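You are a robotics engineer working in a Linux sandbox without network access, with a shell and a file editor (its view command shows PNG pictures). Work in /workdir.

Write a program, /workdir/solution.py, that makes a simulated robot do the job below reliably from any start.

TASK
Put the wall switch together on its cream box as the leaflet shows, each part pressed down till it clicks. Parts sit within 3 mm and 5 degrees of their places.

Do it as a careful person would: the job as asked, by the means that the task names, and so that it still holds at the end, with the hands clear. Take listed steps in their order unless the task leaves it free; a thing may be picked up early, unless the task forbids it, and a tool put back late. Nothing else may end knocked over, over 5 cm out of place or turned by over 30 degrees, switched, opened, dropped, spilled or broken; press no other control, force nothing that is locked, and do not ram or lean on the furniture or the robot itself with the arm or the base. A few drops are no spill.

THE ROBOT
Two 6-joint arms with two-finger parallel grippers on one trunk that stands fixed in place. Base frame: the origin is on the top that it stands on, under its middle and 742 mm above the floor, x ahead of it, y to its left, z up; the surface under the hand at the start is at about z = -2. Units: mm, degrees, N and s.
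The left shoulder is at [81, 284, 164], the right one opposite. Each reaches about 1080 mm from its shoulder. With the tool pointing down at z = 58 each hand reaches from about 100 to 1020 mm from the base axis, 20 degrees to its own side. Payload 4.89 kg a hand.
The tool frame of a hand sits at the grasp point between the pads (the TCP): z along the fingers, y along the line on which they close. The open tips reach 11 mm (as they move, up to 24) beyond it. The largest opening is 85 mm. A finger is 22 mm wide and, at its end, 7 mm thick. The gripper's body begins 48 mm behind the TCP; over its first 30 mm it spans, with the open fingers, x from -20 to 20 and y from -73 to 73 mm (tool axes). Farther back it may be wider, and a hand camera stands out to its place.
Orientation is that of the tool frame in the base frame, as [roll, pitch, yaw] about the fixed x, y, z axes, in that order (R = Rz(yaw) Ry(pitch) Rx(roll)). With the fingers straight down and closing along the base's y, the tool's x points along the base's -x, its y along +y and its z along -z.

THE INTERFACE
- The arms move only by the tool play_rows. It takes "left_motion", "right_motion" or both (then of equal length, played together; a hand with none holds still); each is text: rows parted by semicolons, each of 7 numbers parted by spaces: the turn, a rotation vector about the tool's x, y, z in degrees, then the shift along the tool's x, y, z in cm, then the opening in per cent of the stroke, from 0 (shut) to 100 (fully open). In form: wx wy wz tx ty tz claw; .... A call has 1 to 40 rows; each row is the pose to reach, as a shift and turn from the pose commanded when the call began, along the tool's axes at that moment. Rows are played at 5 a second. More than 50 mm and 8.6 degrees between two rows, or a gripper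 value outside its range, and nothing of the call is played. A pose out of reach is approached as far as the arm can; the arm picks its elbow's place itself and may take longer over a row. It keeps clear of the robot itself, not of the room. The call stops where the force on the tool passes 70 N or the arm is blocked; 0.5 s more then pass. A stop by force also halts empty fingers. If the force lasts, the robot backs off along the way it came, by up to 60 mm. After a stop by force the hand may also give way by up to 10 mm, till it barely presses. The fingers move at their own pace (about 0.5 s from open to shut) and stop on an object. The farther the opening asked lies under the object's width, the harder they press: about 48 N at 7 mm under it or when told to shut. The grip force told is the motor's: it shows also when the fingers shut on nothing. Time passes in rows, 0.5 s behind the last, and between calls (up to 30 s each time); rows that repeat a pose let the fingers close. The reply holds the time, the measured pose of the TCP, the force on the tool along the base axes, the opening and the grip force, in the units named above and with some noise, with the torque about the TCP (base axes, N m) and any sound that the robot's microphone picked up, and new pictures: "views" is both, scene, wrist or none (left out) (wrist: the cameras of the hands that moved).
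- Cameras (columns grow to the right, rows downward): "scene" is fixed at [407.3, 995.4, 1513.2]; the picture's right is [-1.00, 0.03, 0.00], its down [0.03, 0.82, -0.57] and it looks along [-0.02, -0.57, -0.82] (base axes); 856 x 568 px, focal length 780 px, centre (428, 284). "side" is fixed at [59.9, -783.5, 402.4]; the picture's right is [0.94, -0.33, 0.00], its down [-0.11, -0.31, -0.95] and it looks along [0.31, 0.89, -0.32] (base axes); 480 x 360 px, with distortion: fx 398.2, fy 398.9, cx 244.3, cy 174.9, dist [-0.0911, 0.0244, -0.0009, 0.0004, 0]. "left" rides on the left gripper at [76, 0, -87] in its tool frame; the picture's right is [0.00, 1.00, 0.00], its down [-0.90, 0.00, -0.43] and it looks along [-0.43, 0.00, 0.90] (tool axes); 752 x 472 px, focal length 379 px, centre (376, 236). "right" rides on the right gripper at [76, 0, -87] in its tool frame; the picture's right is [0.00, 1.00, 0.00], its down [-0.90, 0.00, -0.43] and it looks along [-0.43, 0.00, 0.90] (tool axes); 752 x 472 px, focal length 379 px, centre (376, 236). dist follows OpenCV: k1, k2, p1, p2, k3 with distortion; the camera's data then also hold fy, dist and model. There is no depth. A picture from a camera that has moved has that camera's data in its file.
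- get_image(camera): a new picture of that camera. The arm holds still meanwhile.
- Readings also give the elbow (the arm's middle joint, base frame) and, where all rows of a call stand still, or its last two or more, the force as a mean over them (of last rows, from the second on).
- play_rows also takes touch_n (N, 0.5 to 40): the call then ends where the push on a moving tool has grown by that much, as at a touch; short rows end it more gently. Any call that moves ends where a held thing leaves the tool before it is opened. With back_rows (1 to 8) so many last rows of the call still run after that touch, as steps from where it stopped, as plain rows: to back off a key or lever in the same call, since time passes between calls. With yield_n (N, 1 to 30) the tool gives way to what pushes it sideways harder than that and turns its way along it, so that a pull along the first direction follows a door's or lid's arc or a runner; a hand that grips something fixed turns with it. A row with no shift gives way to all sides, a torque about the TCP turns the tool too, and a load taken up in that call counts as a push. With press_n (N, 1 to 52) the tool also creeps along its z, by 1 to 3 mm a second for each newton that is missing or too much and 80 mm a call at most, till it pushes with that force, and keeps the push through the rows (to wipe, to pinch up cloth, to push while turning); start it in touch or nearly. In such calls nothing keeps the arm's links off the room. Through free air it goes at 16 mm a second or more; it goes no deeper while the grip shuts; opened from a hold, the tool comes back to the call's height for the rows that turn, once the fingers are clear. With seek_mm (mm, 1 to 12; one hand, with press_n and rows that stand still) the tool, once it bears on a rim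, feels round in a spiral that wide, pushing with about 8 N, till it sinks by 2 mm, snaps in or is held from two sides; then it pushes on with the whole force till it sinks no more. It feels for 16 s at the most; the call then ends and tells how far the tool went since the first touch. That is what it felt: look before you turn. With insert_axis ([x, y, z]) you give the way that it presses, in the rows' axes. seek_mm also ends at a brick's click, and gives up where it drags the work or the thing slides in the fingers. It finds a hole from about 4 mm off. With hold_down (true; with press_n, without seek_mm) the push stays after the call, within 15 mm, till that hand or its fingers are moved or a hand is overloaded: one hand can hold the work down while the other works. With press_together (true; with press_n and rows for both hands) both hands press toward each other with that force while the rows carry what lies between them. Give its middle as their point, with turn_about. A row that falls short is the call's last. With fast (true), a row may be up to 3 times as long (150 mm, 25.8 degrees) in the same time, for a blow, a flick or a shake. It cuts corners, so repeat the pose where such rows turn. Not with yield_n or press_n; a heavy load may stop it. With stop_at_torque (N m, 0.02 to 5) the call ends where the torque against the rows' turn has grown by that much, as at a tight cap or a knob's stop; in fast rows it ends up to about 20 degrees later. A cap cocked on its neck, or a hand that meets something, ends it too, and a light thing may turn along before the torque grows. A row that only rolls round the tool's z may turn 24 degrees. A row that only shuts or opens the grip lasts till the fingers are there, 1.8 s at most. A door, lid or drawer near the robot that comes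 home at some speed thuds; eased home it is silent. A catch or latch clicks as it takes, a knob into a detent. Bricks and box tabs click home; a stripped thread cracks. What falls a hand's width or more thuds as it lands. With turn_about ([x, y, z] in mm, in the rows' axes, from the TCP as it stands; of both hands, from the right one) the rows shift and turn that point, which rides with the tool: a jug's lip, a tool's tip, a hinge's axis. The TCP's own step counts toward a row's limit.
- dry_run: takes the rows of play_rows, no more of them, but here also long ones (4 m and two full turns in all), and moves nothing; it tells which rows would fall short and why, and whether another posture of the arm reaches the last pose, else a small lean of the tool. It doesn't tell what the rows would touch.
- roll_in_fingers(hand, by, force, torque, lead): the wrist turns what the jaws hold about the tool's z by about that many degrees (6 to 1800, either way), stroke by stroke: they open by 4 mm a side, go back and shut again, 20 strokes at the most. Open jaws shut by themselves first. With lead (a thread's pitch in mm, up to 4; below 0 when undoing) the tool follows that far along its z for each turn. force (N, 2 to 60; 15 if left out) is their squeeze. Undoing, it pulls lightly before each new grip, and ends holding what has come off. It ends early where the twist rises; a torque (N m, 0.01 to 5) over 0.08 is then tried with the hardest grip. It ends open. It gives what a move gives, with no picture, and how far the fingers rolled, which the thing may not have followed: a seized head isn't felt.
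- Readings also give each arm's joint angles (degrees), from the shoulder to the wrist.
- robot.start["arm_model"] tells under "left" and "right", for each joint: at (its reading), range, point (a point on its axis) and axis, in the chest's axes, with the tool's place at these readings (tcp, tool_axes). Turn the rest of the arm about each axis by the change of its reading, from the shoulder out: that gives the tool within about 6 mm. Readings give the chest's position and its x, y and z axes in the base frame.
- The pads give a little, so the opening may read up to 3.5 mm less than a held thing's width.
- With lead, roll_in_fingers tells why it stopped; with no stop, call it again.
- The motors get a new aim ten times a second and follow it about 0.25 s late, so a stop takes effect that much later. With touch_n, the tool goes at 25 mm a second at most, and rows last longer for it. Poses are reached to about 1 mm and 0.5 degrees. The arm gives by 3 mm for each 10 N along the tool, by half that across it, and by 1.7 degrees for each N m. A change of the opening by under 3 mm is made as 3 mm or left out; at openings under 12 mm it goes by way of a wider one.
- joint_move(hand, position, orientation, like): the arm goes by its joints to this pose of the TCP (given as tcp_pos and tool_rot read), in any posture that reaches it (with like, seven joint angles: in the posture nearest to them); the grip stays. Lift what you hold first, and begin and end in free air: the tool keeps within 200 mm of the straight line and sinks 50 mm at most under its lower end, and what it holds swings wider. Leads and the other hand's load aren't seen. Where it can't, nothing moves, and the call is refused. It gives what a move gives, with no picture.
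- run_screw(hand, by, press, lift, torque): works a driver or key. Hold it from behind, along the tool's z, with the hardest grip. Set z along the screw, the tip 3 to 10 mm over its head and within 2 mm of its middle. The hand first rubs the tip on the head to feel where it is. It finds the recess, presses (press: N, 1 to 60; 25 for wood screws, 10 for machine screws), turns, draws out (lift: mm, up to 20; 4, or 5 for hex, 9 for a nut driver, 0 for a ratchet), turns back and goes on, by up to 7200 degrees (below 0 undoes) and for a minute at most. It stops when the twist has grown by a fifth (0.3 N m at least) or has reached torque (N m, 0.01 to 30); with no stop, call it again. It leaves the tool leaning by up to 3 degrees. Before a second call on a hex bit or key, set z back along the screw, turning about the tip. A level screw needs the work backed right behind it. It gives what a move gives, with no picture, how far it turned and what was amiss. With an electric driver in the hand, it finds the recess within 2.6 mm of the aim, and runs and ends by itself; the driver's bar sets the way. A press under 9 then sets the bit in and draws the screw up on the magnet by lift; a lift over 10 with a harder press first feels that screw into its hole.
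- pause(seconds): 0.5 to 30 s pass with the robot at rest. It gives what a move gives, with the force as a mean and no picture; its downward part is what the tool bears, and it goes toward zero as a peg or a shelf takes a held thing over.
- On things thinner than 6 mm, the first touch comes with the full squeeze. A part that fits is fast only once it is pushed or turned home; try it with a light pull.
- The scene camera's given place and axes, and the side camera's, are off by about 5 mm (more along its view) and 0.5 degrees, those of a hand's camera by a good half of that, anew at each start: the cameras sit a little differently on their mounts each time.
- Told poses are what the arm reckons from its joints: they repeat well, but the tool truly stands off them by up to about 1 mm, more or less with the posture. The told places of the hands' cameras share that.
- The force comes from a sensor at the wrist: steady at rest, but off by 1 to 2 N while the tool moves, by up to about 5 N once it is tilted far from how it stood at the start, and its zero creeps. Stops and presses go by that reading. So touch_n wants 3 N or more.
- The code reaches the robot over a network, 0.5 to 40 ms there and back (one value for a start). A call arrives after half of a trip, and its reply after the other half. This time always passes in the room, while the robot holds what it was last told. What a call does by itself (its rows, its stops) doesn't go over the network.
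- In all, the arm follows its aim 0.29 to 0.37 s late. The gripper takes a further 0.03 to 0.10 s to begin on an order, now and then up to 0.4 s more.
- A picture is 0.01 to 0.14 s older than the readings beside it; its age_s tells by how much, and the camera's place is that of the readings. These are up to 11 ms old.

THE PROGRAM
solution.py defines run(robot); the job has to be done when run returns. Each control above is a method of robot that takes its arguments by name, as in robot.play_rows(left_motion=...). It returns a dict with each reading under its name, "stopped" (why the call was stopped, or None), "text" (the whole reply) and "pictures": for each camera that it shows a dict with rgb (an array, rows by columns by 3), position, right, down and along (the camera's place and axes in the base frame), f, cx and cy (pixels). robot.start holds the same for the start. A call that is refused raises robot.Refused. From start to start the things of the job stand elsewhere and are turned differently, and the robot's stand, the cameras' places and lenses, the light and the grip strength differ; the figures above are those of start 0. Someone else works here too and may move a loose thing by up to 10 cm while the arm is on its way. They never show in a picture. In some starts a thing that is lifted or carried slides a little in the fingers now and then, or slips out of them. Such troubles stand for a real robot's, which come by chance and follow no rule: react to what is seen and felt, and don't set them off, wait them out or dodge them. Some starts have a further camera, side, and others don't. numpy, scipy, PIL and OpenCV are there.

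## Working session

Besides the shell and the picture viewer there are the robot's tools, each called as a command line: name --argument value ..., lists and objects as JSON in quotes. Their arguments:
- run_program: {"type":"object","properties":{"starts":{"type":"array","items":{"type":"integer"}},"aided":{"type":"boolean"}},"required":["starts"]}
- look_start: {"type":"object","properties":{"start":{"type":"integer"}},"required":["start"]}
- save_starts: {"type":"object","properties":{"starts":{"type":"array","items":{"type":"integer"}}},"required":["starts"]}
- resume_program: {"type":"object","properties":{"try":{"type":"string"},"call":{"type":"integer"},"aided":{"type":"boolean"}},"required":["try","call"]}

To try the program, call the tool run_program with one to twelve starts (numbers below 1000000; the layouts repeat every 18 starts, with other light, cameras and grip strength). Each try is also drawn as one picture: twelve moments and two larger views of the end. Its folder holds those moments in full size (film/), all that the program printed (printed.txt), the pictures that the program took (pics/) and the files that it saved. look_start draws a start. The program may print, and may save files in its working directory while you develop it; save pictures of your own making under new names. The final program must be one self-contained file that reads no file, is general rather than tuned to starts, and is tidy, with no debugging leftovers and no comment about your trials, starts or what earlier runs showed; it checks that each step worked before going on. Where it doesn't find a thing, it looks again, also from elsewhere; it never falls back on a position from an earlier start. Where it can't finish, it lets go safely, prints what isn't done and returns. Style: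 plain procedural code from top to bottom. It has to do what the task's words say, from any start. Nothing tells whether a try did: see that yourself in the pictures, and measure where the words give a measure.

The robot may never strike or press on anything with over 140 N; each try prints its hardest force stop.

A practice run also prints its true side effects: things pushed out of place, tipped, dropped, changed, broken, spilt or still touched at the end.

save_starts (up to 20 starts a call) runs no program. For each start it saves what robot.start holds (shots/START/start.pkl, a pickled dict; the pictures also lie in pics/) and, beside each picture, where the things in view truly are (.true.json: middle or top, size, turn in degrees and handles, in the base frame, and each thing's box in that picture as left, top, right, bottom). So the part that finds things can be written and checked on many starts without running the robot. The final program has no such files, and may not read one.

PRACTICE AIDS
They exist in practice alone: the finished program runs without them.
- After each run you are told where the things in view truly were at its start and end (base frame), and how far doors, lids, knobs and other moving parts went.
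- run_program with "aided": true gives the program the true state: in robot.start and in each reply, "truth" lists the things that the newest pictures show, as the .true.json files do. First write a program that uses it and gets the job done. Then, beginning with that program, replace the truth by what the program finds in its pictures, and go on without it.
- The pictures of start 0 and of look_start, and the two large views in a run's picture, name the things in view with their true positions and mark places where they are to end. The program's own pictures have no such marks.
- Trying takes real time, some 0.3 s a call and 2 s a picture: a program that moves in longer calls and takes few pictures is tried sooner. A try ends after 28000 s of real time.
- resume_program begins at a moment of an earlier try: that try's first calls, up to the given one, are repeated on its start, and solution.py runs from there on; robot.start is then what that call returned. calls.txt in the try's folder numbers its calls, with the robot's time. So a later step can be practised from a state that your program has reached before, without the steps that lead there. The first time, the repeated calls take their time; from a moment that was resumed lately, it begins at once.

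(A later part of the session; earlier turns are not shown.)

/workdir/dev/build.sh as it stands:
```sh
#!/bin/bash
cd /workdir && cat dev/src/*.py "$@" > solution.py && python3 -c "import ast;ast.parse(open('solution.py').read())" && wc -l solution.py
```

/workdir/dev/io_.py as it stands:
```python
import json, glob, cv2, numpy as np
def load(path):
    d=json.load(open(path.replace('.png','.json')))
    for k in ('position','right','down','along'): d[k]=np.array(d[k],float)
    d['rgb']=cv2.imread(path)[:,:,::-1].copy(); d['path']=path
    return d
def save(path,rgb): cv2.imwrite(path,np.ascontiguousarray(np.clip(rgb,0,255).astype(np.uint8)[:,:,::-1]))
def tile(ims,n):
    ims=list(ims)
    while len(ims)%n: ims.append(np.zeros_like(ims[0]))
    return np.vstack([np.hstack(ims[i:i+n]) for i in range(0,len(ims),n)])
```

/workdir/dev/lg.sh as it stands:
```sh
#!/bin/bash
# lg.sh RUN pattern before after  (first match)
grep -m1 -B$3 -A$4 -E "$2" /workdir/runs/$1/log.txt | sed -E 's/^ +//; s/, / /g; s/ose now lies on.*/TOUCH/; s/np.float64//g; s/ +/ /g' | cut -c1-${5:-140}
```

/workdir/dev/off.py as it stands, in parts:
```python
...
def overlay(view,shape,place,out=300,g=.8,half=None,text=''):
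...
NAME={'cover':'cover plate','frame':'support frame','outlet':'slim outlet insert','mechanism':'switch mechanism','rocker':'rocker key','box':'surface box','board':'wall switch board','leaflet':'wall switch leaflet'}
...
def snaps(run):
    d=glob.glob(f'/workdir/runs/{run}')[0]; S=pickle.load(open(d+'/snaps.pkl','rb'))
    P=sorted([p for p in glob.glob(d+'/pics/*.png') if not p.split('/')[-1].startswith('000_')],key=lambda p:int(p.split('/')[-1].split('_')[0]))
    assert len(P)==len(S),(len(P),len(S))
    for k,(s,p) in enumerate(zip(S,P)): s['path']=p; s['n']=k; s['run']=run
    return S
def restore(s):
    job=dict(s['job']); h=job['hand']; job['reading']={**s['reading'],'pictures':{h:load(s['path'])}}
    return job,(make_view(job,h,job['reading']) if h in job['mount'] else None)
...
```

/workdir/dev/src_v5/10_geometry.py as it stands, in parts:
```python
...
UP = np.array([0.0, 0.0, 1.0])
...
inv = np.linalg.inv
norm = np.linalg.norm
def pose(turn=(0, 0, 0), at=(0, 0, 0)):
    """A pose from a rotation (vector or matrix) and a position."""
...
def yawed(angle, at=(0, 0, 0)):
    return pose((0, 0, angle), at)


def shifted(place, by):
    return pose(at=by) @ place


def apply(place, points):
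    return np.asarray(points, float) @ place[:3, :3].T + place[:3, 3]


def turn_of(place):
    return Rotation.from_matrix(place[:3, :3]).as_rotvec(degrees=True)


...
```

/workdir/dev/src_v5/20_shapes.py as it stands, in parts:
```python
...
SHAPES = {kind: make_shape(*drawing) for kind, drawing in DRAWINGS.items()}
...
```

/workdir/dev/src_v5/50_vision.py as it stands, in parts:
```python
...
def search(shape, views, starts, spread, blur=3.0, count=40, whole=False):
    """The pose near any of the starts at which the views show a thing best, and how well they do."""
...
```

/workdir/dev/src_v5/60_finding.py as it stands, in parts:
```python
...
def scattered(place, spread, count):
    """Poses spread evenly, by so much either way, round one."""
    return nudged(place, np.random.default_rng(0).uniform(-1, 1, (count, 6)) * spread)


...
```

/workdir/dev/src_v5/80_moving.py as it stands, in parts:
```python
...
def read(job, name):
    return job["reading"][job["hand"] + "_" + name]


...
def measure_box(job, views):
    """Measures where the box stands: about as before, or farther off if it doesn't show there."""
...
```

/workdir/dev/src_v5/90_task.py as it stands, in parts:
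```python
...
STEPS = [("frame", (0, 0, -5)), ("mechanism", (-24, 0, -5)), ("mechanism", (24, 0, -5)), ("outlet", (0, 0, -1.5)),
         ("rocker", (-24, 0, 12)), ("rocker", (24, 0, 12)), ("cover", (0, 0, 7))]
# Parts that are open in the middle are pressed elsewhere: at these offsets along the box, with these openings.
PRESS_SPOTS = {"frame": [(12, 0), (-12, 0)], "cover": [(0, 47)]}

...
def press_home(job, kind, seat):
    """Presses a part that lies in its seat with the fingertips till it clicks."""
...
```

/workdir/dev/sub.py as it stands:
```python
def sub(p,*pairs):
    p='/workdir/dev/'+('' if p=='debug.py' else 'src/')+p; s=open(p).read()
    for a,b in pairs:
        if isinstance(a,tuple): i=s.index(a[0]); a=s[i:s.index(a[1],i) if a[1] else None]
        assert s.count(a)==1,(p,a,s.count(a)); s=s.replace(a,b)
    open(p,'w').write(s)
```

```bash
cd /workdir && cat > dev/seq.py <<'EOF'
import sys
L=[l.split() for l in open('/workdir/runs/%s/calls.txt'%sys.argv[1])]; t=0; out=''
a,b=(int(x) for x in sys.argv[2:4]) if len(sys.argv)>2 else (0,9999)
for n,c,_,name in [l[:4] for l in L]:
    d=float(c)-t; t=float(c)
    if a<=int(n)<=b: out+={'dry_run':' d','get_image':' I%s'%n}.get(name,('' if out.endswith('d') else ' ')+'%.1f'%d)
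print(out)
EOF
python dev/seq.py 026_start71 40 999; echo; python dev/seq.py 026_start69 40 999; dev/lg.sh 027_start71 "rocker didn't click" 60 3 150 | grep -v -E "search|PIC" | sed -n '/HOLD/,$p'
```

```text
 I40 d3.8 I43 d2.3 I46 d2.2 I49 3.5 1.7 1.8 d5.4 I55 3.6 I57 2.6 2.7 1.1 1.0 1.7 1.7 d3.3 3.3 1.1 1.0 1.1 1.0 1.1 1.4 d1.6 I75 d1.9 I78 d2.2 I81 3.8 1.7 1.9 d1.7 I87 3.2 I89 2.9 4.6 1.1 1.1 1.6 1.7 d1.0 3.8 1.0 1.1 1.0 1.1 1.0 1.1 1.0 1.5 d2.1 I109 d2.0 I112 d2.9 I115 4.4 1.6 1.9 d4.6 d0.9 2.8 2.1 1.1 1.0 1.7 1.6 d3.3 I131 d1.8 I134 d2.7 I137 4.4 1.6 1.9 d2.1 I143 3.5 I145 3.3 4.3 1.0 1.1 1.1 1.0 1.1 1.6 1.7 d1.7 3.6 1.0 1.1 1.0 1.1 1.5 d2.6 I165 d1.9 I168 d3.3 I171 4.4 1.7 1.8 d5.1 2.8 2.2 1.1 1.0 1.7 1.6 d2.4 I185 d1.7 I188 d2.8 I191 4.5 1.6 1.9 d7.9 d4.8 I199 3.7 I201 3.6 5.6 1.0 1.1 1.4 1.7 d1.1 3.6 1.1 1.0 1.1 1.1 1.4 d1.9 I218 d1.7 I221 d2.2 I224 4.7 1.7 1.8 d1.8 2.9 1.9 1.0 1.1 1.7 1.6 d1.3 I238 d2.0 I241 d6.8 I244 4.6 1.6 1.9 d8.1 d1.0 I252 4.3 I254 3.7 2.6 1.0 1.1 1.1 1.6 1.7 d1.7 3.6 1.1 1.0 1.1 1.4 d2.5 I271 d2.7 I274 d1.9 I277 4.4 1.6 1.9 d1.7 I283 4.9 I285 4.1 2.6 1.0 1.1 1.0 1.7 1.6 d1.0 3.5 1.0 1.1 1.0 1.1 1.1 1.0 1.1 0.8 1.4 d2.4 I307 d2.3 I310 d1.8 I313 5.1 1.7 1.8 d3.1 I319 5.2 I321 4.6 3.7 1.1 1.0 1.7 1.6 d1.0 3.6 1.1 1.0 1.7 1.7 1.7 1.5 1.8

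 I40 d2.3 I43 d1.9 I46 d2.0 I49 3.8 1.7 1.9 d2.4 I55 3.8 I57 2.7 2.8 1.0 1.1 1.1 1.7 1.7 d3.3 3.3 1.1 1.1 1.1 1.1 1.0 1.6 d2.1 I76 d1.9 I79 d1.9 I82 4.1 1.7 1.9 d1.9 I88 3.4 I90 3.0 3.2 1.1 1.1 1.1 4.2 1.1 1.1 1.7 1.7 d1.1 3.8 1.1 1.0 1.1 1.1 1.1 1.1 1.5 d4.3 d3.8 I115 d1.8 I118 d3.7 I121 4.4 1.1 1.0 d3.1 I127 d1.9 I130 d3.8 I133 4.1 2.6 0.7 d3.3 I139 d1.9 I142 d3.9 d4.7 d1.5 I149 4.2 1.6 2.0 d4.7 2.9 2.1 1.1 1.1 1.6 1.7 d1.5 I163 d1.9 I166 d1.5 I169 4.4 1.7 1.9 d2.1 I175 3.6 I177 3.3 5.5 1.1 1.0 1.2 1.6 1.7 d1.7 3.7 1.1 1.1 1.1 1.1 1.1 1.5 d1.7 I196 d1.9 I199 d2.3 I202 4.7 1.7 1.9 d3.9 2.8 2.2 1.1 1.0 1.7 1.7 d1.7 I216 d1.9 I219 d1.9 I222 4.4 1.7 1.9 d7.5 I228 4.0 I230 3.8 5.4 1.1 1.1 1.1 1.7 1.7 d1.1 3.5 1.1 1.1 1.1 1.1 1.0 1.2 1.5 d1.9 I250 d1.7 I253 d3.7 I256 4.8 1.7 1.8 d2.5 I262 4.7 I264 3.8 2.3 1.1 1.1 1.1 2.1 1.7 d1.1 3.3 1.1 1.1 1.1 1.5 d1.7 I281 d1.7 I284 d1.7 I287 4.8 1.7 1.9 d1.5 I293 4.8 I295 4.0 2.5 1.1 1.0 1.2 1.1 1.6 1.7 d3.9 d4.7 I308 d1.6 I311 d3.5 I314 4.8 1.7 1.9 d2.7 I320 5.1 I322 4.0 3.9 1.1 1.1 1.1 1.9 1.7 d1.1 3.7 1.1 1.1 1.1 1.8 1.0 1.7 1.5 1.7
HOLD rocker shift [-0.5 0. 2.1] turn [-0. 2.2 0. ]
458.4 line_up/feel_to r [212.5 -93.6 90.3] [-179.8 1.9 102.9] [-0.1 -0.5 0.7] 44.4 36.6 
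HOLD rocker shift [-0. 0.1 -0. ] turn [ 0. 0.7 -0. ]
462.0 line_up/feel_to r [212.6 -93.4 84.3] [179.9 3.1 102.9] [-0.1 -0.7 0.6] 44.4 36.5 
464.6 set_in/feel_to r [213.1 -93.4 73.6] [179.9 3.1 102.9] [0.6 -1.5 -0.6] 44.4 36.1 TOUCH
465.6 set_in/press r [212.9 -93.2 73.2] [179.8 3.4 102.9] [2.2 -5.7 5.1] 44.4 36.3 
466.7 set_in/press r [213.1 -93.3 73.0] [179.8 3.4 102.9] [-1.6 -7.8 12.4] 44.4 36.8 
467.7 set_in/press r [213.1 -93.3 73.3] [179.9 3.1 102.9] [0.2 -2.4 0.5] 44.4 36.4 
PRESS rocker held 10 proud 3.2 clicks 4
469.4 let_go/set_width r [213.0 -92.2 73.2] [179.9 3.1 102.9] [-0.1 -0.4 0.5] 52.4 0.0 
471.1 put_in/let_go r [212.5 -92.8 128.4] [179.8 3.1 102.9] [-0.2 -0.7 0.0] 52.4 0.1 
472.1 press_home/travel r [212.7 -94.4 105.5] [-179.6 0.1 102.9] [0.3 -0.5 0.7] 0.0 36.3 
475.5 press_home/feel_to r [213.0 -95.1 82.5] [180.0 -0.1 103.3] [-0.1 -0.5 1.4] 0.0 36.3 TOUCH
476.6 press_home/press r [213.1 -95.0 82.3] [179.9 -0.1 103.3] [-1.5 -2.1 8.7] 0.0 35.0 
477.6 press_home/press r [212.8 -95.1 81.9] [180.0 -0.1 103.3] [-3.7 -3.4 14.7] 0.0 34.1 
478.7 press_home/press r [212.1 -95.2 81.2] [180.0 0.0 103.3] [-6.4 -5.3 22.7] 0.0 36.4 
479.8 press_home/press r [212.1 -95.2 81.0] [180.0 0.0 103.4] [-9.3 -6.2 29.8] 0.0 35.1 
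480.8 press_home/press r [212.2 -95.2 80.9] [180.0 0.0 103.3] [-11.4 -7.9 38.9] 0.0 34.7 
481.9 press_home/press r [212.2 -95.1 80.8] [180.0 0.0 103.4] [-12.7 -9.5 47.4] 0.0 35.5 
482.9 press_home/press r [212.2 -95.1 80.7] [179.9 0.0 103.4] [-14.2 -10.8 55.8] 0.0 34.8 
484.0 press_home/press r [213.0 -95.1 81.9] [-179.9 -0.1 103.3] [-1.7 -0.3 2.4] 0.0 36.3 
PRESS rocker shut 56 proud 0.8 clicks 4
485.4 put_in/press_home r [212.7 -94.8 134.7] [180.0 -0.1 103.3] [0.1 0.0 0.1] 0.0 35.8 
486.5 press_home/travel r [212.9 -94.6 104.8] [180.0 -0.1 102.8] [0.1 -0.8 1.0] 0.0 36.0 
489.9 press_home/feel_to r [212.9 -94.6 81.8] [180.0 -0.1 102.8] [-0.1 -0.6 1.7] 0.0 36.0 TOUCH
490.9 press_home/press r [213.0 -94.5 81.6] [179.9 -0.1 102.8] [-1.6 -2.2 9.1] 0.0 35.6 
492.0 press_home/press r [213.0 -94.4 81.3] [179.9 0.0 102.8] [-3.5 -4.0 17.7] 0.0 36.3 
493.0 press_home/press r [213.1 -94.3 81.2] [179.9 0.0 102.8] [-4.8 -5.4 23.7] 0.0 36.1 
494.1 press_home/press r [213.1 -94.3 81.0] [179.8 0.0 102.8] [-7.0 -7.1 32.7] 0.0 34.8 
495.1 press_home/press r [213.1 -94.3 80.9] [179.5 0.0 102.8] [-9.0 -5.6 40.5] 0.0 34.8 
496.2 press_home/press r [213.1 -94.2 80.8] [179.5 0.2 102.8] [-10.2 -10.2 49.7] 0.0 35.3 
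497.2 press_home/press r [213.1 -94.2 80.7] [179.5 0.0 102.8] [-10.9 -8.1 54.6] 0.0 35.0 
498.3 press_home/press r [213.2 -94.3 80.7] [179.5 0.0 102.8] [-12.0 -9.0 60.6] 0.0 35.2 
499.3 press_home/press r [213.0 -94.7 81.8] [179.8 -0.1 102.8] [-1.1 1.1 3.2] 0.0 35.8 
PRESS rocker shut 56 proud 0.8 clicks 4
500.8 put_in/press_home r [213.2 -94.6 134.6] [179.8 0.4 103.3] [0.5 -0.3 0.4] 0.0 36.3 
FAIL put_in RuntimeError("the rocker didn't click")
502.5 get_clear/feel_to r [213.4 -94.6 150.0] [179.8 0.4 103.3] [0.2 -0.3 0.2] 0.0 36.4 
PLAN rocker [213.6 -94.9 53.1] y-77.1 t0.2 ('right' 44.8 57 0 36 '[ 0. 0. 22.7]' 'final') (0.2s)
503.7 look_at/travel r [211.8 -91.2 132.7] [-179.8 -0.3 104.9] [0.2 -0.6 1.3] 84.8 0.0 
```

```bash
cd /workdir; cat > dev/presses.py <<'EOF'
import re,glob,collections,sys,numpy as np
np.set_printoptions(precision=1,suppress=True,linewidth=200)
R=collections.defaultdict(list)
for f in sorted(glob.glob('/workdir/runs/0[23]*/log.txt')):
    if f<'/workdir/runs/'+sys.argv[1]: continue
    seq=[]; held=None
    for l in open(f):
        m=re.match(r"\s+([\d.]+) press_home/(\S+) [lr] (\[.*\]) (\[.*\]) (\[.*\]) [\d.-]+ [\d.-]+ (.*)",l)
        if m:
            if m.group(2)=='travel': seq=[]
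            else: seq.append((*eval(m.group(3)),*eval(m.group(5)),'snap' in m.group(6)))
        m=re.match(r"PRESS (\w+) (\w+) \d+ proud (\S+)",l)
        if m and m.group(2)=='held': held=float(m.group(3))
        elif m: R[m.group(1)].append((f.split('/')[-2],np.array(seq),held,float(m.group(3)))); held=None
for k,L in R.items():
    ok=[r for r in L if r[1][:,6].any()]; F=np.array([r[1][r[1][:,5].argmax(),3:6] for r in ok])
    print(k,len(ok),'of',len(L),'Fmax pct',np.percentile(F[:,2],[0,25,50,75,90,100]),'lat/F',np.percentile(np.hypot(F[:,0],F[:,1])/F[:,2]*10,[10,50,90]),'held proud',np.percentile([r[2] for r in ok if r[2] is not None],[0,10,50,90,100]))
    for r in L:
        if not r[1][:,6].any() or r[1][:,5].max()>45: print('   ',r[0],'click' if r[1][:,6].any() else 'NO','held',r[2],'end',r[3],'dz',r[1][:,2]-r[1][0,2],'F',r[1][:,5].round().astype(int))
EOF
python dev/presses.py 023; cat > solution.py <<'EOF'
def run(robot):
    print(robot.start["text"][:900])
EOF
```

```text
frame 12 of 12 Fmax pct [19.  19.8 26.1 28.6 37.3 38.8] lat/F [1.5 2.  2.2] held proud [2.3 2.3 2.5 2.6 2.6]
mechanism 24 of 26 Fmax pct [21.2 23.3 28.  34.5 40.2 47.1] lat/F [1.9 2.5 3.2] held proud [-0.6 -0.4  0.6  1.8  3.2]
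    025_start65 NO held None end 6.5 dz [ 0.  -0.2 -0.3 -0.3 -0.4 -0.4 -0.5 -0.6 -0.6  0. ] F [ 1  8 16 24 32 37 44 53 58  3]
    025_start65 NO held None end 6.6 dz [ 0.  -0.2 -0.3 -0.4 -0.4 -0.5 -0.6 -0.6 -0.7 -0.1] F [ 1  8 16 25 32 38 46 53 59  4]
    027_start71 click held 0.7 end -1.2 dz [ 0.  -0.2 -0.3 -0.5 -0.7 -0.8 -1.8 -1.3] F [ 2  9 18 27 32 41 47  1]
outlet 12 of 12 Fmax pct [19.8 23.9 29.4 31.4 36.2 38.3] lat/F [1.7 2.6 3.1] held proud [0.8 1.1 1.3 1.5 2. ]
rocker 14 of 25 Fmax pct [ 6.1  7.6  8.8 15.8 22.8 56. ] lat/F [1.2 2.5 3.2] held proud [2.1 2.2 2.7 3.7 3.8]
    023_start42 NO held 3.1 end 1.0 dz [ 0.  -0.2 -0.7 -1.2 -1.3 -1.4 -1.5 -1.6 -1.7 -0.8] F [ 1  8 15 20 28 34 41 49 57  8]
    025_start20 NO held 3.0 end 0.2 dz [ 0.  -0.1 -0.8 -1.3 -1.4 -1.6 -1.7 -1.8 -0.6] F [ 2  9 15 22 30 39 47 56  2]
    025_start33 click held 2.6 end 0.5 dz [ 0.  -0.2 -1.  -1.3 -1.4 -1.7 -1.8 -1.9 -1.9 -1.8] F [ 0  8 15 22 29 37 45 53 56  3]
    025_start49 NO held 3.2 end 0.0 dz [ 0.  -0.1 -0.8 -1.3 -1.6 -1.8 -1.9 -2.  -2.1 -1.1] F [ 1  9 16 22 28 36 44 52 58  4]
    025_start49 NO held None end 0.2 dz [ 0.  -0.2 -0.4 -0.6 -0.8 -0.9 -1.  -1.1 -0.2] F [ 2  9 17 23 31 39 48 56  4]
    025_start49 NO held None end 0.2 dz [ 0.  -0.2 -0.5 -0.5 -0.7 -0.8 -0.9 -1.  -0.1] F [ 2  9 17 23 31 39 48 55  4]
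    025_start64 NO held None end 1.7 dz [ 0.  -0.5 -0.7 -1.  -1.2 -1.3 -1.4 -1.5 -1.6 -0.8] F [ 1  8 14 22 30 39 44 52 57  3]
    025_start65 NO held 0.7 end -0.0 dz [ 0.  -1.2 -1.7 -2.7 -2.9 -3.  -3.1 -3.2 -3.2 -3.3 -2.2] F [ 1  4 10 18 25 32 41 46 54 59  6]
    025_start65 NO held None end -0.1 dz [ 0.  -0.3 -0.6 -0.7 -0.9 -1.  -1.1 -1.3 -1.4 -0.4] F [ 1  8 17 22 30 38 46 53 56  7]
    027_start71 NO held 3.2 end 0.8 dz [ 0.  -0.2 -0.6 -1.3 -1.5 -1.6 -1.7 -1.8 -0.6] F [ 1  9 15 23 30 39 47 56  2]
    027_start71 NO held None end 0.8 dz [ 0.  -0.2 -0.5 -0.6 -0.8 -0.9 -1.  -1.1 -1.1  0. ] F [ 2  9 18 24 33 40 50 55 61  3]
    027_start71 NO held None end 0.9 dz [ 0.  -0.3 -0.7 -0.8 -1.  -1.1 -1.2 -1.1 -0.3] F [ 2  9 18 24 32 41 50 55  4]
cover 9 of 9 Fmax pct [28.4 28.9 29.8 34.1 37.  40.4] lat/F [1.4 1.6 2.2] held proud [-2.3 -1.9 -0.3  0.5  0.7]
```

resume_program --try "026_start71" --call 303

```text
start 71: the program ran to its end; ended at 533 s after 0 calls; force stops 1, the hardest at 90 N; side effects: wsw rocker2 is still touched; picture: runs/028_start71/film.png
truly, at the start (base frame, mm): support frame middle [137.0, 214.0, 10.0], turned 60.0 degrees; switch mechanism middle [117.0, 85.0, 13.0], turned -105.0 degrees; switch mechanism middle [167.0, 19.0, 18.0], turned -79.0 degrees; slim outlet insert middle [232.0, 134.0, 9.0], turned 13.0 degrees; rocker key middle [240.0, 43.0, 7.0], turned 96.0 degrees; rocker key middle [285.0, -233.0, 8.0], turned -105.0 degrees; cover plate middle [293.0, -445.0, 9.0], turned 26.0 degrees; wall switch leaflet middle [464.0, -145.0, 126.0], turned -71.0 degrees
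truly, at the end (base frame, mm): support frame middle [218.0, -119.0, 33.0], turned -77.0 degrees; switch mechanism middle [224.0, -142.0, 32.0], turned 103.0 degrees; switch mechanism middle [213.0, -96.0, 32.0], turned -77.0 degrees; slim outlet insert middle [218.0, -119.0, 35.0], turned -77.0 degrees; rocker key middle [213.0, -95.0, 49.0], turned -77.0 degrees; rocker key middle [223.0, -142.0, 49.0], turned -77.0 degrees; cover plate middle [293.0, -446.0, 9.0], turned 26.0 degrees; surface box middle [218.0, -119.0, 20.0], turned -77.0 degrees; wall switch board middle [217.0, -120.0, 3.0], turned -77.0 degrees; wall switch leaflet middle [464.0, -145.0, 126.0], turned -71.0 degrees
clock: 532.9
left_tcp_pos: [29.8, 229.0, 509.3]
left_tool_rot: [-179.9, 0.0, -179.7]
left_ft_force: [-1.2, -0.2, 0.2]
left_moment: [0.01, -0.18, 0.01]
left_gripper_width: 85.2
left_grasp_force: 0.0
left_joint angles: [55.0, -38.0, 0.0, 88.0, 50.1, 89.9, 55.2]
left_elbow: [-96.2, 630.1, 499.0]
right_tcp_pos: [225.2, -141.8, 79.4]
right_tool_rot: [179.9, -0.1, 103.2]
right_ft_force: [-0.7, -0.5, 3.1]
right_moment: [0.06, 0.02, 0.02]
right_gripper_width: 0.0
right_grasp_force: 34.8
right_joint angles: [34.8, -14.2, 0.0, 144.7, 130.6, 89.9, 111.6]
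right_elbow: [-29.9, -474.1, 575.9]
right joints allow a turn about the tool's z of: [60.0, -280.0]
chest position: [0.0, 0.1, 164.2]
chest axes: [[1.0, 0.0001, 0.0], [-0.0001, 1.0, 0.0], [0.0, 0.0, 1.0]]
head pan, tilt: [-2.8, 64.3]
heard: snap
stops so far: 1, the hardest at 90 N
stopped in row 2 (right hand): the force on the tool passed its lim
```

```bash
cd /workdir && dev/build.sh >/dev/null; cat > /tmp/j.py <<'EOF'
exec(open('/workdir/dev/off.py').read())
import re
np.set_printoptions(precision=1)
ims=[]
for run in ['023_start42','025_start20','025_start49','025_start64','025_start65','027_start71']:
    S=snaps(run); L=open(f'/workdir/runs/{run}/log.txt').read().split('\n'); want=False
    for l in L:
        if l.startswith('PRESS rocker shut'): want=float(l.split()[5])>-.3
        if l.startswith('HEARD') and want: print(run,'click next'); want=False
        m=re.match(r'\s+PIC (\d+)',l)
        if m and want:
            want=False; k=int(m.group(1)); J=[restore(S[n]) for n in (k,k+1)]; job=J[0][0]
            T=job['reading']['truth']; B=[o for o in T if o['name']=='surface box']
            if not B: continue
            B=B[0]; M=inv(yawed(B['yaw'],B['centre']))
            print(run,k,[(o['name'][:8],apply(M,o['centre'])-18*UP,o['tilt'],(o['yaw']-B['yaw']+90)%180-90) for o in T if o['name'] in(NAME['rocker'],NAME['mechanism'],NAME['outlet']) and norm(apply(M,o['centre']))<60])
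            seat=job['box']@pose(at=STEPS[len(job['done'])][1])
            ims+=[overlay(v,SHAPES['rocker'],shifted(seat,2*UP),330,half=65) for _,v in J]
save('dev/m1.png',tile(ims,3))
EOF
python /tmp/j.py | sed -E 's/array//g; s/ +/ /g'
```

```text
023_start42 click next
025_start20 click next
025_start20 90 [('switch m', ([-24.5, 0.1, -5. ]), 0, 0.0), ('switch m', ([23.5, 0.1, -5. ]), 0, 0.0), ('slim out', ([ 0., 0., -2.]), 0, 0.0), ('rocker k', ([23.5, 0.1, 13. ]), 0, 0.0), ('rocker k', ([-24.5, 0.1, 13. ]), 1, 0.0)]
025_start49 69 [('switch m', ([23.5, -0.1, -5. ]), 0, 0.0), ('switch m', ([-24.5, -0.1, -5. ]), 0, 0.0), ('slim out', ([-0., 0., -2.]), 0, 0.0), ('rocker k', ([-24.5, -0.1, 14. ]), 5, -1.0)]
025_start49 click next
025_start64 click next
025_start65 96 [('switch m', ([-24.1, 0.3, -6. ]), 0, 0.0), ('switch m', ([24.1, -0.3, -6. ]), 0, 0.0), ('slim out', ([ 0., 0., -3.]), 0, 0.0), ('rocker k', ([-24.1, 0.3, 12. ]), 2, 0.0), ('rocker k', ([24.1, -0.3, 13. ]), 5, 0.0)]
027_start71 44 [('switch m', ([23.8, 0.7, -6. ]), 0, 0.0), ('switch m', ([-23.5, 0.3, -6. ]), 0, 0.0), ('slim out', ([ 0., 0., -3.]), 0, 0.0), ('rocker k', ([-23.5, 0.3, 13. ]), 5, 0.0)]
027_start71 click next
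```

View /workdir/dev/m1.png

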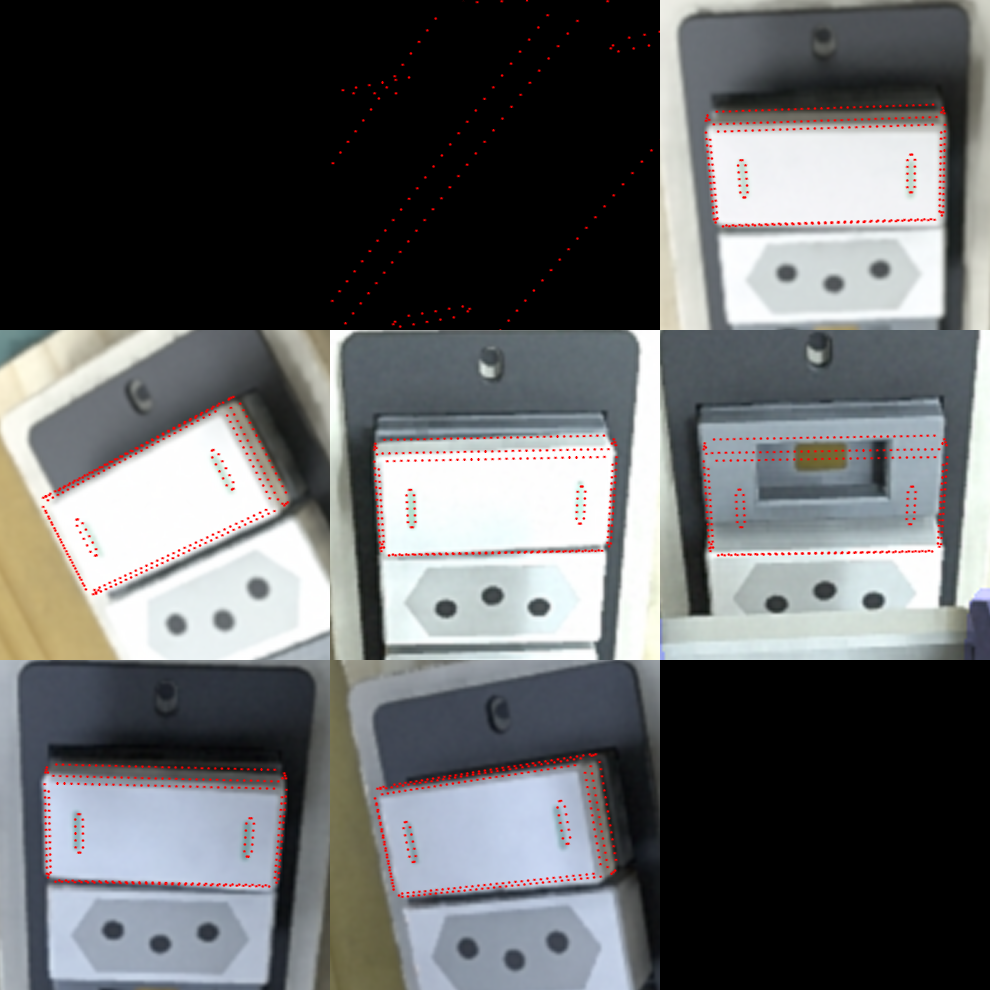

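```bash
cd /workdir && cat > /tmp/j.py <<'EOF'
exec(open('/workdir/dev/off.py').read())
np.set_printoptions(precision=1)
for run,ks in [('025_start49',(69,70)),('027_start71',(44,45))]:
    S=snaps(run); J=[restore(S[n]) for n in ks]; job=J[0][0]; V=[v for _,v in J]; measure_box(job,V)
    seat=job['box']@pose(at=STEPS[len(job['done'])][1])
    p,sc=search(SHAPES['rocker'],V,scattered(shifted(seat,2*UP),(6,6,1,1,1,1),1000),(1,1,.3,.3,.3,.3),1.5,10); R=inv(seat)@p
    print(run,R[:3,3],turn_of(R),sc)
EOF
python /tmp/j.py; grep -E " (46[4-9]|47[0-2])\." runs/027_start71/calls.txt; grep -E " (68[0-9])\." runs/025_start49/calls.txt;  grep -h -B12 "HEARD 'pop" runs/0[12]*/log.txt | grep -E "^(HOLD|PRESS)" | cut -c1-30; python - <<'EOF'
import re,glob,numpy as np
# held presses of rockers in the older runs (full force while gripped)
R=[]
for f in sorted(glob.glob('/workdir/runs/01[79]*/log.txt')):
    seq=[]
    for l in open(f):
        m=re.match(r"\s+([\d.]+) \w+/press [lr] (\[.*\]) (\[.*\]) (\[.*\]) [\d.-]+ [\d.-]+ (.*)",l)
        if m: seq.append((eval(m.group(4))[2],'snap' in m.group(5)))
        if l.startswith('PRESS'):
            if l.startswith('PRESS rocker') and seq: R.append('%s%s%.0f'%(l.split()[2][0],'+' if any(s for _,s in seq) else '-',max(f for f,_ in seq)))
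            seq=[]
    R.append('|')
print(' '.join(R))
EOF
```

```text
025_start49 [-0.1  0.2  2.3] [5.1 0.5 0.1] 0.5776219641301708
027_start71 [ 0.3 -0.3  2.1] [ 4.4 -0.3 -0.2] 0.6040599193087848
260 464.6 s play_rows
261 465.6 s play_rows
262 466.7 s play_rows
263 467.7 s play_rows
264 469.4 s play_rows
265 471.1 s play_rows
266 471.1 s dry_run
267 472.1 s play_rows
355 680.6 s play_rows
356 681.8 s play_rows
357 682.9 s play_rows
358 684.0 s play_rows
359 685.8 s play_rows
360 687.5 s play_rows
361 687.5 s dry_run
362 688.7 s play_rows
h+7 h-9 h+11 | h+6 h+8 | h+7 h-10 h+26 | h+9 h+6 | h-10 h-24 h-7 h+8 | | h-10 h+17 h+8 | h-11 h-26 s+9 h-8 h+11 | h-10 h+17 h-9 h+14 | h-11 h+23 h+6 | h-11 h+16 h+6 | h-12 h-12 h-2 h-8 h-27 s+10 h-9 h+18 | h-8 h+13 h-11 h+22 | | | h-8 h+9 h+7 h--1 | h-10 h-26 s+6 h-11 h+19 | h-8 h+11 h+8 | h+7 h-11 h+24 | | h+7 h-10 h+25 | h+7 h-10 h+17 |
```

```bash
cd /workdir; cat > dev/mk_rock.py <<'EOF'
exec(open('/workdir/dev/off.py').read())
import base64
run,t,spots=sys.argv[1],float(sys.argv[2]),sys.argv[3]
s=[s for s in snaps(run) if s['reading']['clock']<t][-1]; job=dict(s['job']); job['held']['part']['place']=job['box']@job['held']['seat']
open('/workdir/dev/exp_rock.py','w').write('''
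import pickle,base64
_note=note
def note(job,reply):
    _note(job,reply); print(read(job,"tcp_pos")[2],read(job,"ft_force"),read(job,"gripper_width"),reply.get("heard",""),(reply["stopped"] or "")[:50])
def run(robot):
    job=pickle.loads(base64.b64decode(%r)); job.update(robot=robot,reading=robot.start)
    seat=job["held"]["seat"]; job["held"]=None; PRESS_SPOTS["rocker"]=%s
    press_home(job,"rocker",seat)
'''%(base64.b64encode(pickle.dumps(job)),spots))
EOF
python dev/mk_rock.py 027_start71 470 "[(0,22)]" && dev/build.sh dev/exp_rock.py
```

```text
1547 solution.py
```

resume_program --try "027_start71" --call 265

```text
start 71: the program ran to its end; ended at 483 s after 8 calls; force stops 0; side effects: none; picture: runs/029_start71/film.png
truly, at the start (base frame, mm): support frame middle [137.0, 214.0, 10.0], turned 60.0 degrees; switch mechanism middle [117.0, 85.0, 13.0], turned -105.0 degrees; switch mechanism middle [167.0, 19.0, 18.0], turned -79.0 degrees; slim outlet insert middle [232.0, 134.0, 9.0], turned 13.0 degrees; rocker key middle [240.0, 43.0, 7.0], turned 96.0 degrees; rocker key middle [285.0, -233.0, 8.0], turned -105.0 degrees; cover plate middle [293.0, -445.0, 9.0], turned 26.0 degrees; wall switch leaflet middle [464.0, -145.0, 126.0], turned -71.0 degrees
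truly, at the end (base frame, mm): support frame middle [218.0, -119.0, 33.0], turned -77.0 degrees; switch mechanism middle [224.0, -142.0, 32.0], turned 103.0 degrees; switch mechanism middle [213.0, -96.0, 32.0], turned -77.0 degrees; slim outlet insert middle [218.0, -119.0, 35.0], turned -77.0 degrees; rocker key middle [213.0, -96.0, 49.0], turned -77.0 degrees; rocker key middle [285.0, -233.0, 8.0], turned -105.0 degrees; cover plate middle [293.0, -446.0, 9.0], turned 26.0 degrees; surface box middle [218.0, -119.0, 20.0], turned -77.0 degrees; wall switch board middle [217.0, -120.0, 3.0], turned -77.0 degrees; wall switch leaflet middle [464.0, -145.0, 126.0], turned -71.0 degrees
105.4 [0.3, -0.4, 0.6] 22.3  
82.9 [0.1, -0.6, 1.3] 22.3  stopped in row 14 (right hand): the force on the t
82.7 [-1.3, -2.0, 9.0] 22.3  
79.6 [1.2, -2.5, 8.8] 19.2 snap 
79.9 [-0.1, -0.6, 0.7] 22.1  
79.9 [0.0, -0.4, 0.5] 36.0  
135.0 [0.0, -0.7, 0.1] 36.0
```

```bash
cd /workdir && python dev/mk_rock.py 025_start49 686 "[(0,22)]" && echo '    job["latched"]-=1; PRESS_SPOTS["rocker"]=[(0,22)]; _press=press
    def once(*a):
        r=_press(*a); job["latched"]+=1; return r
    globals()["press"]=once; press_home(job,"rocker",seat)' >> dev/exp_rock.py && dev/build.sh dev/exp_rock.py
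```

```text
1551 solution.py
```

resume_program --try "025_start49" --call 360

```text
start 49: the program ran to its end; ended at 721 s after 23 calls; force stops 0; side effects: none; picture: runs/030_start49/film.png
truly, at the start (base frame, mm): support frame middle [350.0, 267.0, 10.0], turned -32.0 degrees; switch mechanism middle [317.0, 91.0, 12.0], turned -12.0 degrees; switch mechanism middle [223.0, 193.0, 13.0], turned -130.0 degrees; slim outlet insert middle [226.0, 109.0, 13.0], turned -145.0 degrees; rocker key middle [248.0, -146.0, 9.0], turned -171.0 degrees; rocker key middle [181.0, -156.0, 9.0], turned -102.0 degrees; cover plate middle [226.0, -334.0, 9.0], turned 167.0 degrees; wall switch leaflet middle [471.0, -90.0, 127.0], turned -96.0 degrees
truly, at the end (base frame, mm): support frame middle [236.0, 4.0, 34.0], turned -102.0 degrees; switch mechanism middle [231.0, -19.0, 33.0], turned -102.0 degrees; switch mechanism middle [241.0, 28.0, 33.0], turned -102.0 degrees; slim outlet insert middle [236.0, 4.0, 36.0], turned -102.0 degrees; rocker key middle [241.0, 28.0, 50.0], turned 77.0 degrees; rocker key middle [181.0, -157.0, 9.0], turned -102.0 degrees; cover plate middle [226.0, -334.0, 9.0], turned 167.0 degrees; surface box middle [236.0, 4.0, 20.0], turned -102.0 degrees; wall switch board middle [235.0, 6.0, 3.0], turned -102.0 degrees; wall switch leaflet middle [471.0, -90.0, 127.0], turned -96.0 degrees
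106.1 [-0.2, 0.1, 1.0] 22.4  
83.8 [-0.6, 0.4, 1.4] 22.4  stopped in row 14 (left hand): the force on the to
83.6 [-2.3, -1.0, 7.8] 22.4  
83.4 [-3.5, 3.6, 16.4] 22.8  
80.3 [-1.0, 0.4, 14.9] 20.1 snap 
80.5 [0.7, 0.7, 4.0] 20.1  
79.4 [-0.4, 0.8, 0.3] 36.1  
137.1 [-0.7, 0.2, 0.4] 36.1  
106.1 [0.0, -0.1, 0.8] 22.0  
80.5 [-0.6, 0.6, 1.6] 22.0  stopped in row 15 (left hand): the force on the to
80.4 [-1.5, 1.9, 9.2] 22.0  
80.2 [-2.6, 3.6, 17.0] 22.4  
80.0 [-3.6, 5.6, 25.4] 22.4  
79.8 [-2.3, 6.1, 30.8] 22.4  
79.6 [-3.3, 7.6, 38.5] 22.8  
79.9 [-6.0, 10.3, 49.6] 13.3  
79.2 [-4.1, 10.3, 53.2] 21.7  
79.1 [-4.3, 11.0, 57.7] 21.7  
80.7 [-1.1, 0.4, 1.9] 20.1  stopped in row 2 (left hand): the held thing left 
80.7 [-0.2, 0.3, 0.8] 36.1  
136.0 [-0.4, -0.2, 0.8] 36.1
```

```bash
cd /workdir && cat > /tmp/e.py <<'EOF'
exec(open('/workdir/dev/sub.py').read())
sub('90_task.py',
('''# Parts that are open in the middle are pressed elsewhere: at these offsets along the box, with these openings.
PRESS_SPOTS = {"frame": [(12, 0), (-12, 0)], "cover": [(0, 47)]}''',
'''# Parts that are open in the middle, or would tip, are pressed at these offsets along the box with these openings.
PRESS_SPOTS = {"frame": [(12, 0), (-12, 0)], "rocker": [(0, 22)], "cover": [(0, 47)]}'''))
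EOF
python /tmp/e.py; ls runs/026_start69/pics | grep png | sed -n 22,42p | tr '\n' ' '; cat dev/sheet.py | head -20; cat > solution.py <<'EOF'
def run(robot):
    print([l for l in robot.start["text"].split("\n") if "joint" not in l and "chest" not in l and "elbow" not in l])
EOF
```

```text
097_right.png 104_right.png 106_right.png 135_left.png 139_left.png 143_left.png 150_left.png 153_left.png 157_left.png 164_left.png 167_left.png 175_right.png 191_right.png 194_right.png 197_right.png 204_right.png 206_right.png 227_right.png 230_right.png 233_right.png 248_right.png import sys; sys.path.insert(0,'/workdir/dev')
from io_ import *
# sheet.py run glob first last cols scale x0 y0 x1 y1
run,pat=sys.argv[1:3]; a,b,cols=map(int,sys.argv[3:6]); sc=float(sys.argv[6]); x0,y0,x1,y1=map(int,sys.argv[7:11]) if len(sys.argv)>7 else (0,0,752,472)
P=[p for p in sorted(glob.glob(f'/workdir/runs/{run}*/pics/{pat}.png'),key=lambda p:int(p.split('/')[-1].split('_')[0])) if a<=int(p.split('/')[-1].split('_')[0])<=b]
ims=[]
for p in P:
    im=cv2.resize(load(p)['rgb'][y0:y1,x0:x1],None,fx=sc,fy=sc,interpolation=cv2.INTER_AREA if sc<1 else cv2.INTER_CUBIC); im=(255*(im/255.)**.8).astype(np.uint8); cv2.putText(im,p.split('/')[-1][:-4],(5,16),0,.5,(255,0,0),2); ims.append(im)
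save('/workdir/dev/m1.png',tile(ims,cols))
```

resume_program --try "026_start69" --call 135

```text
start 69: the program ran to its end; ended at 263 s after 0 calls; force stops 1, the hardest at 70 N; side effects: wsw switch2 is still touched; picture: runs/031_start69/film.png
truly, at the start (base frame, mm): support frame middle [309.0, 339.0, 16.0], turned -110.0 degrees; switch mechanism middle [267.0, 235.0, 24.0], turned -98.0 degrees; switch mechanism middle [306.0, 132.0, 19.0], turned -177.0 degrees; slim outlet insert middle [224.0, 152.0, 19.0], turned 95.0 degrees; rocker key middle [211.0, -65.0, 14.0], turned -101.0 degrees; rocker key middle [255.0, -132.0, 14.0], turned 135.0 degrees; cover plate middle [230.0, -259.0, 16.0], turned -156.0 degrees; wall switch leaflet middle [507.0, 31.0, 132.0], turned -99.0 degrees; surface box middle [250.0, 45.0, 26.0], turned -101.0 degrees
truly, at the end (base frame, mm): support frame middle [251.0, 46.0, 39.0], turned -100.0 degrees; switch mechanism middle [255.0, 69.0, 38.0], turned -100.0 degrees; switch mechanism middle [304.0, 130.0, 19.0], turned -95.0 degrees; slim outlet insert middle [224.0, 152.0, 19.0], turned 93.0 degrees; rocker key middle [211.0, -65.0, 14.0], turned -101.0 degrees; rocker key middle [255.0, -132.0, 14.0], turned 135.0 degrees; cover plate middle [230.0, -259.0, 16.0], turned -156.0 degrees; surface box middle [251.0, 46.0, 26.0], turned -101.0 degrees; wall switch board middle [250.0, 45.0, 9.0], turned -101.0 degrees; wall switch leaflet middle [507.0, 31.0, 132.0], turned -99.0 degrees
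['clock: 263.3', 'left_tcp_pos: [329.2, 138.6, 41.7]', 'left_tool_rot: [-163.6, -39.9, 179.1]', 'left_ft_force: [1.6, 11.3, 0.9]', 'left_mean force: [2.94, 10.92, 3.14]', 'left_moment: [0.07, 0.29, -0.3]', 'left_gripper_width: 38.3', 'left_grasp_force: 5.7', 'right_tcp_pos: [29.1, -229.7, 508.5]', 'right_tool_rot: [-180.0, 0.1, 179.9]', 'right_ft_force: [0.1, 0.6, 0.4]', 'right_mean force: [0.36, 0.44, 0.19]', 'right_moment: [-0.07, 0.02, -0.01]', 'right_gripper_width: 84.8', 'right_grasp_force: 0.1', 'stops so far: 1, the hardest at 70 N']
```

```bash
cd /workdir && dev/build.sh >/dev/null; python dev/sheet.py 026_start69 '*_left' 135 167 3 0.9 176 60 576 420
```

```text
(no output)
```

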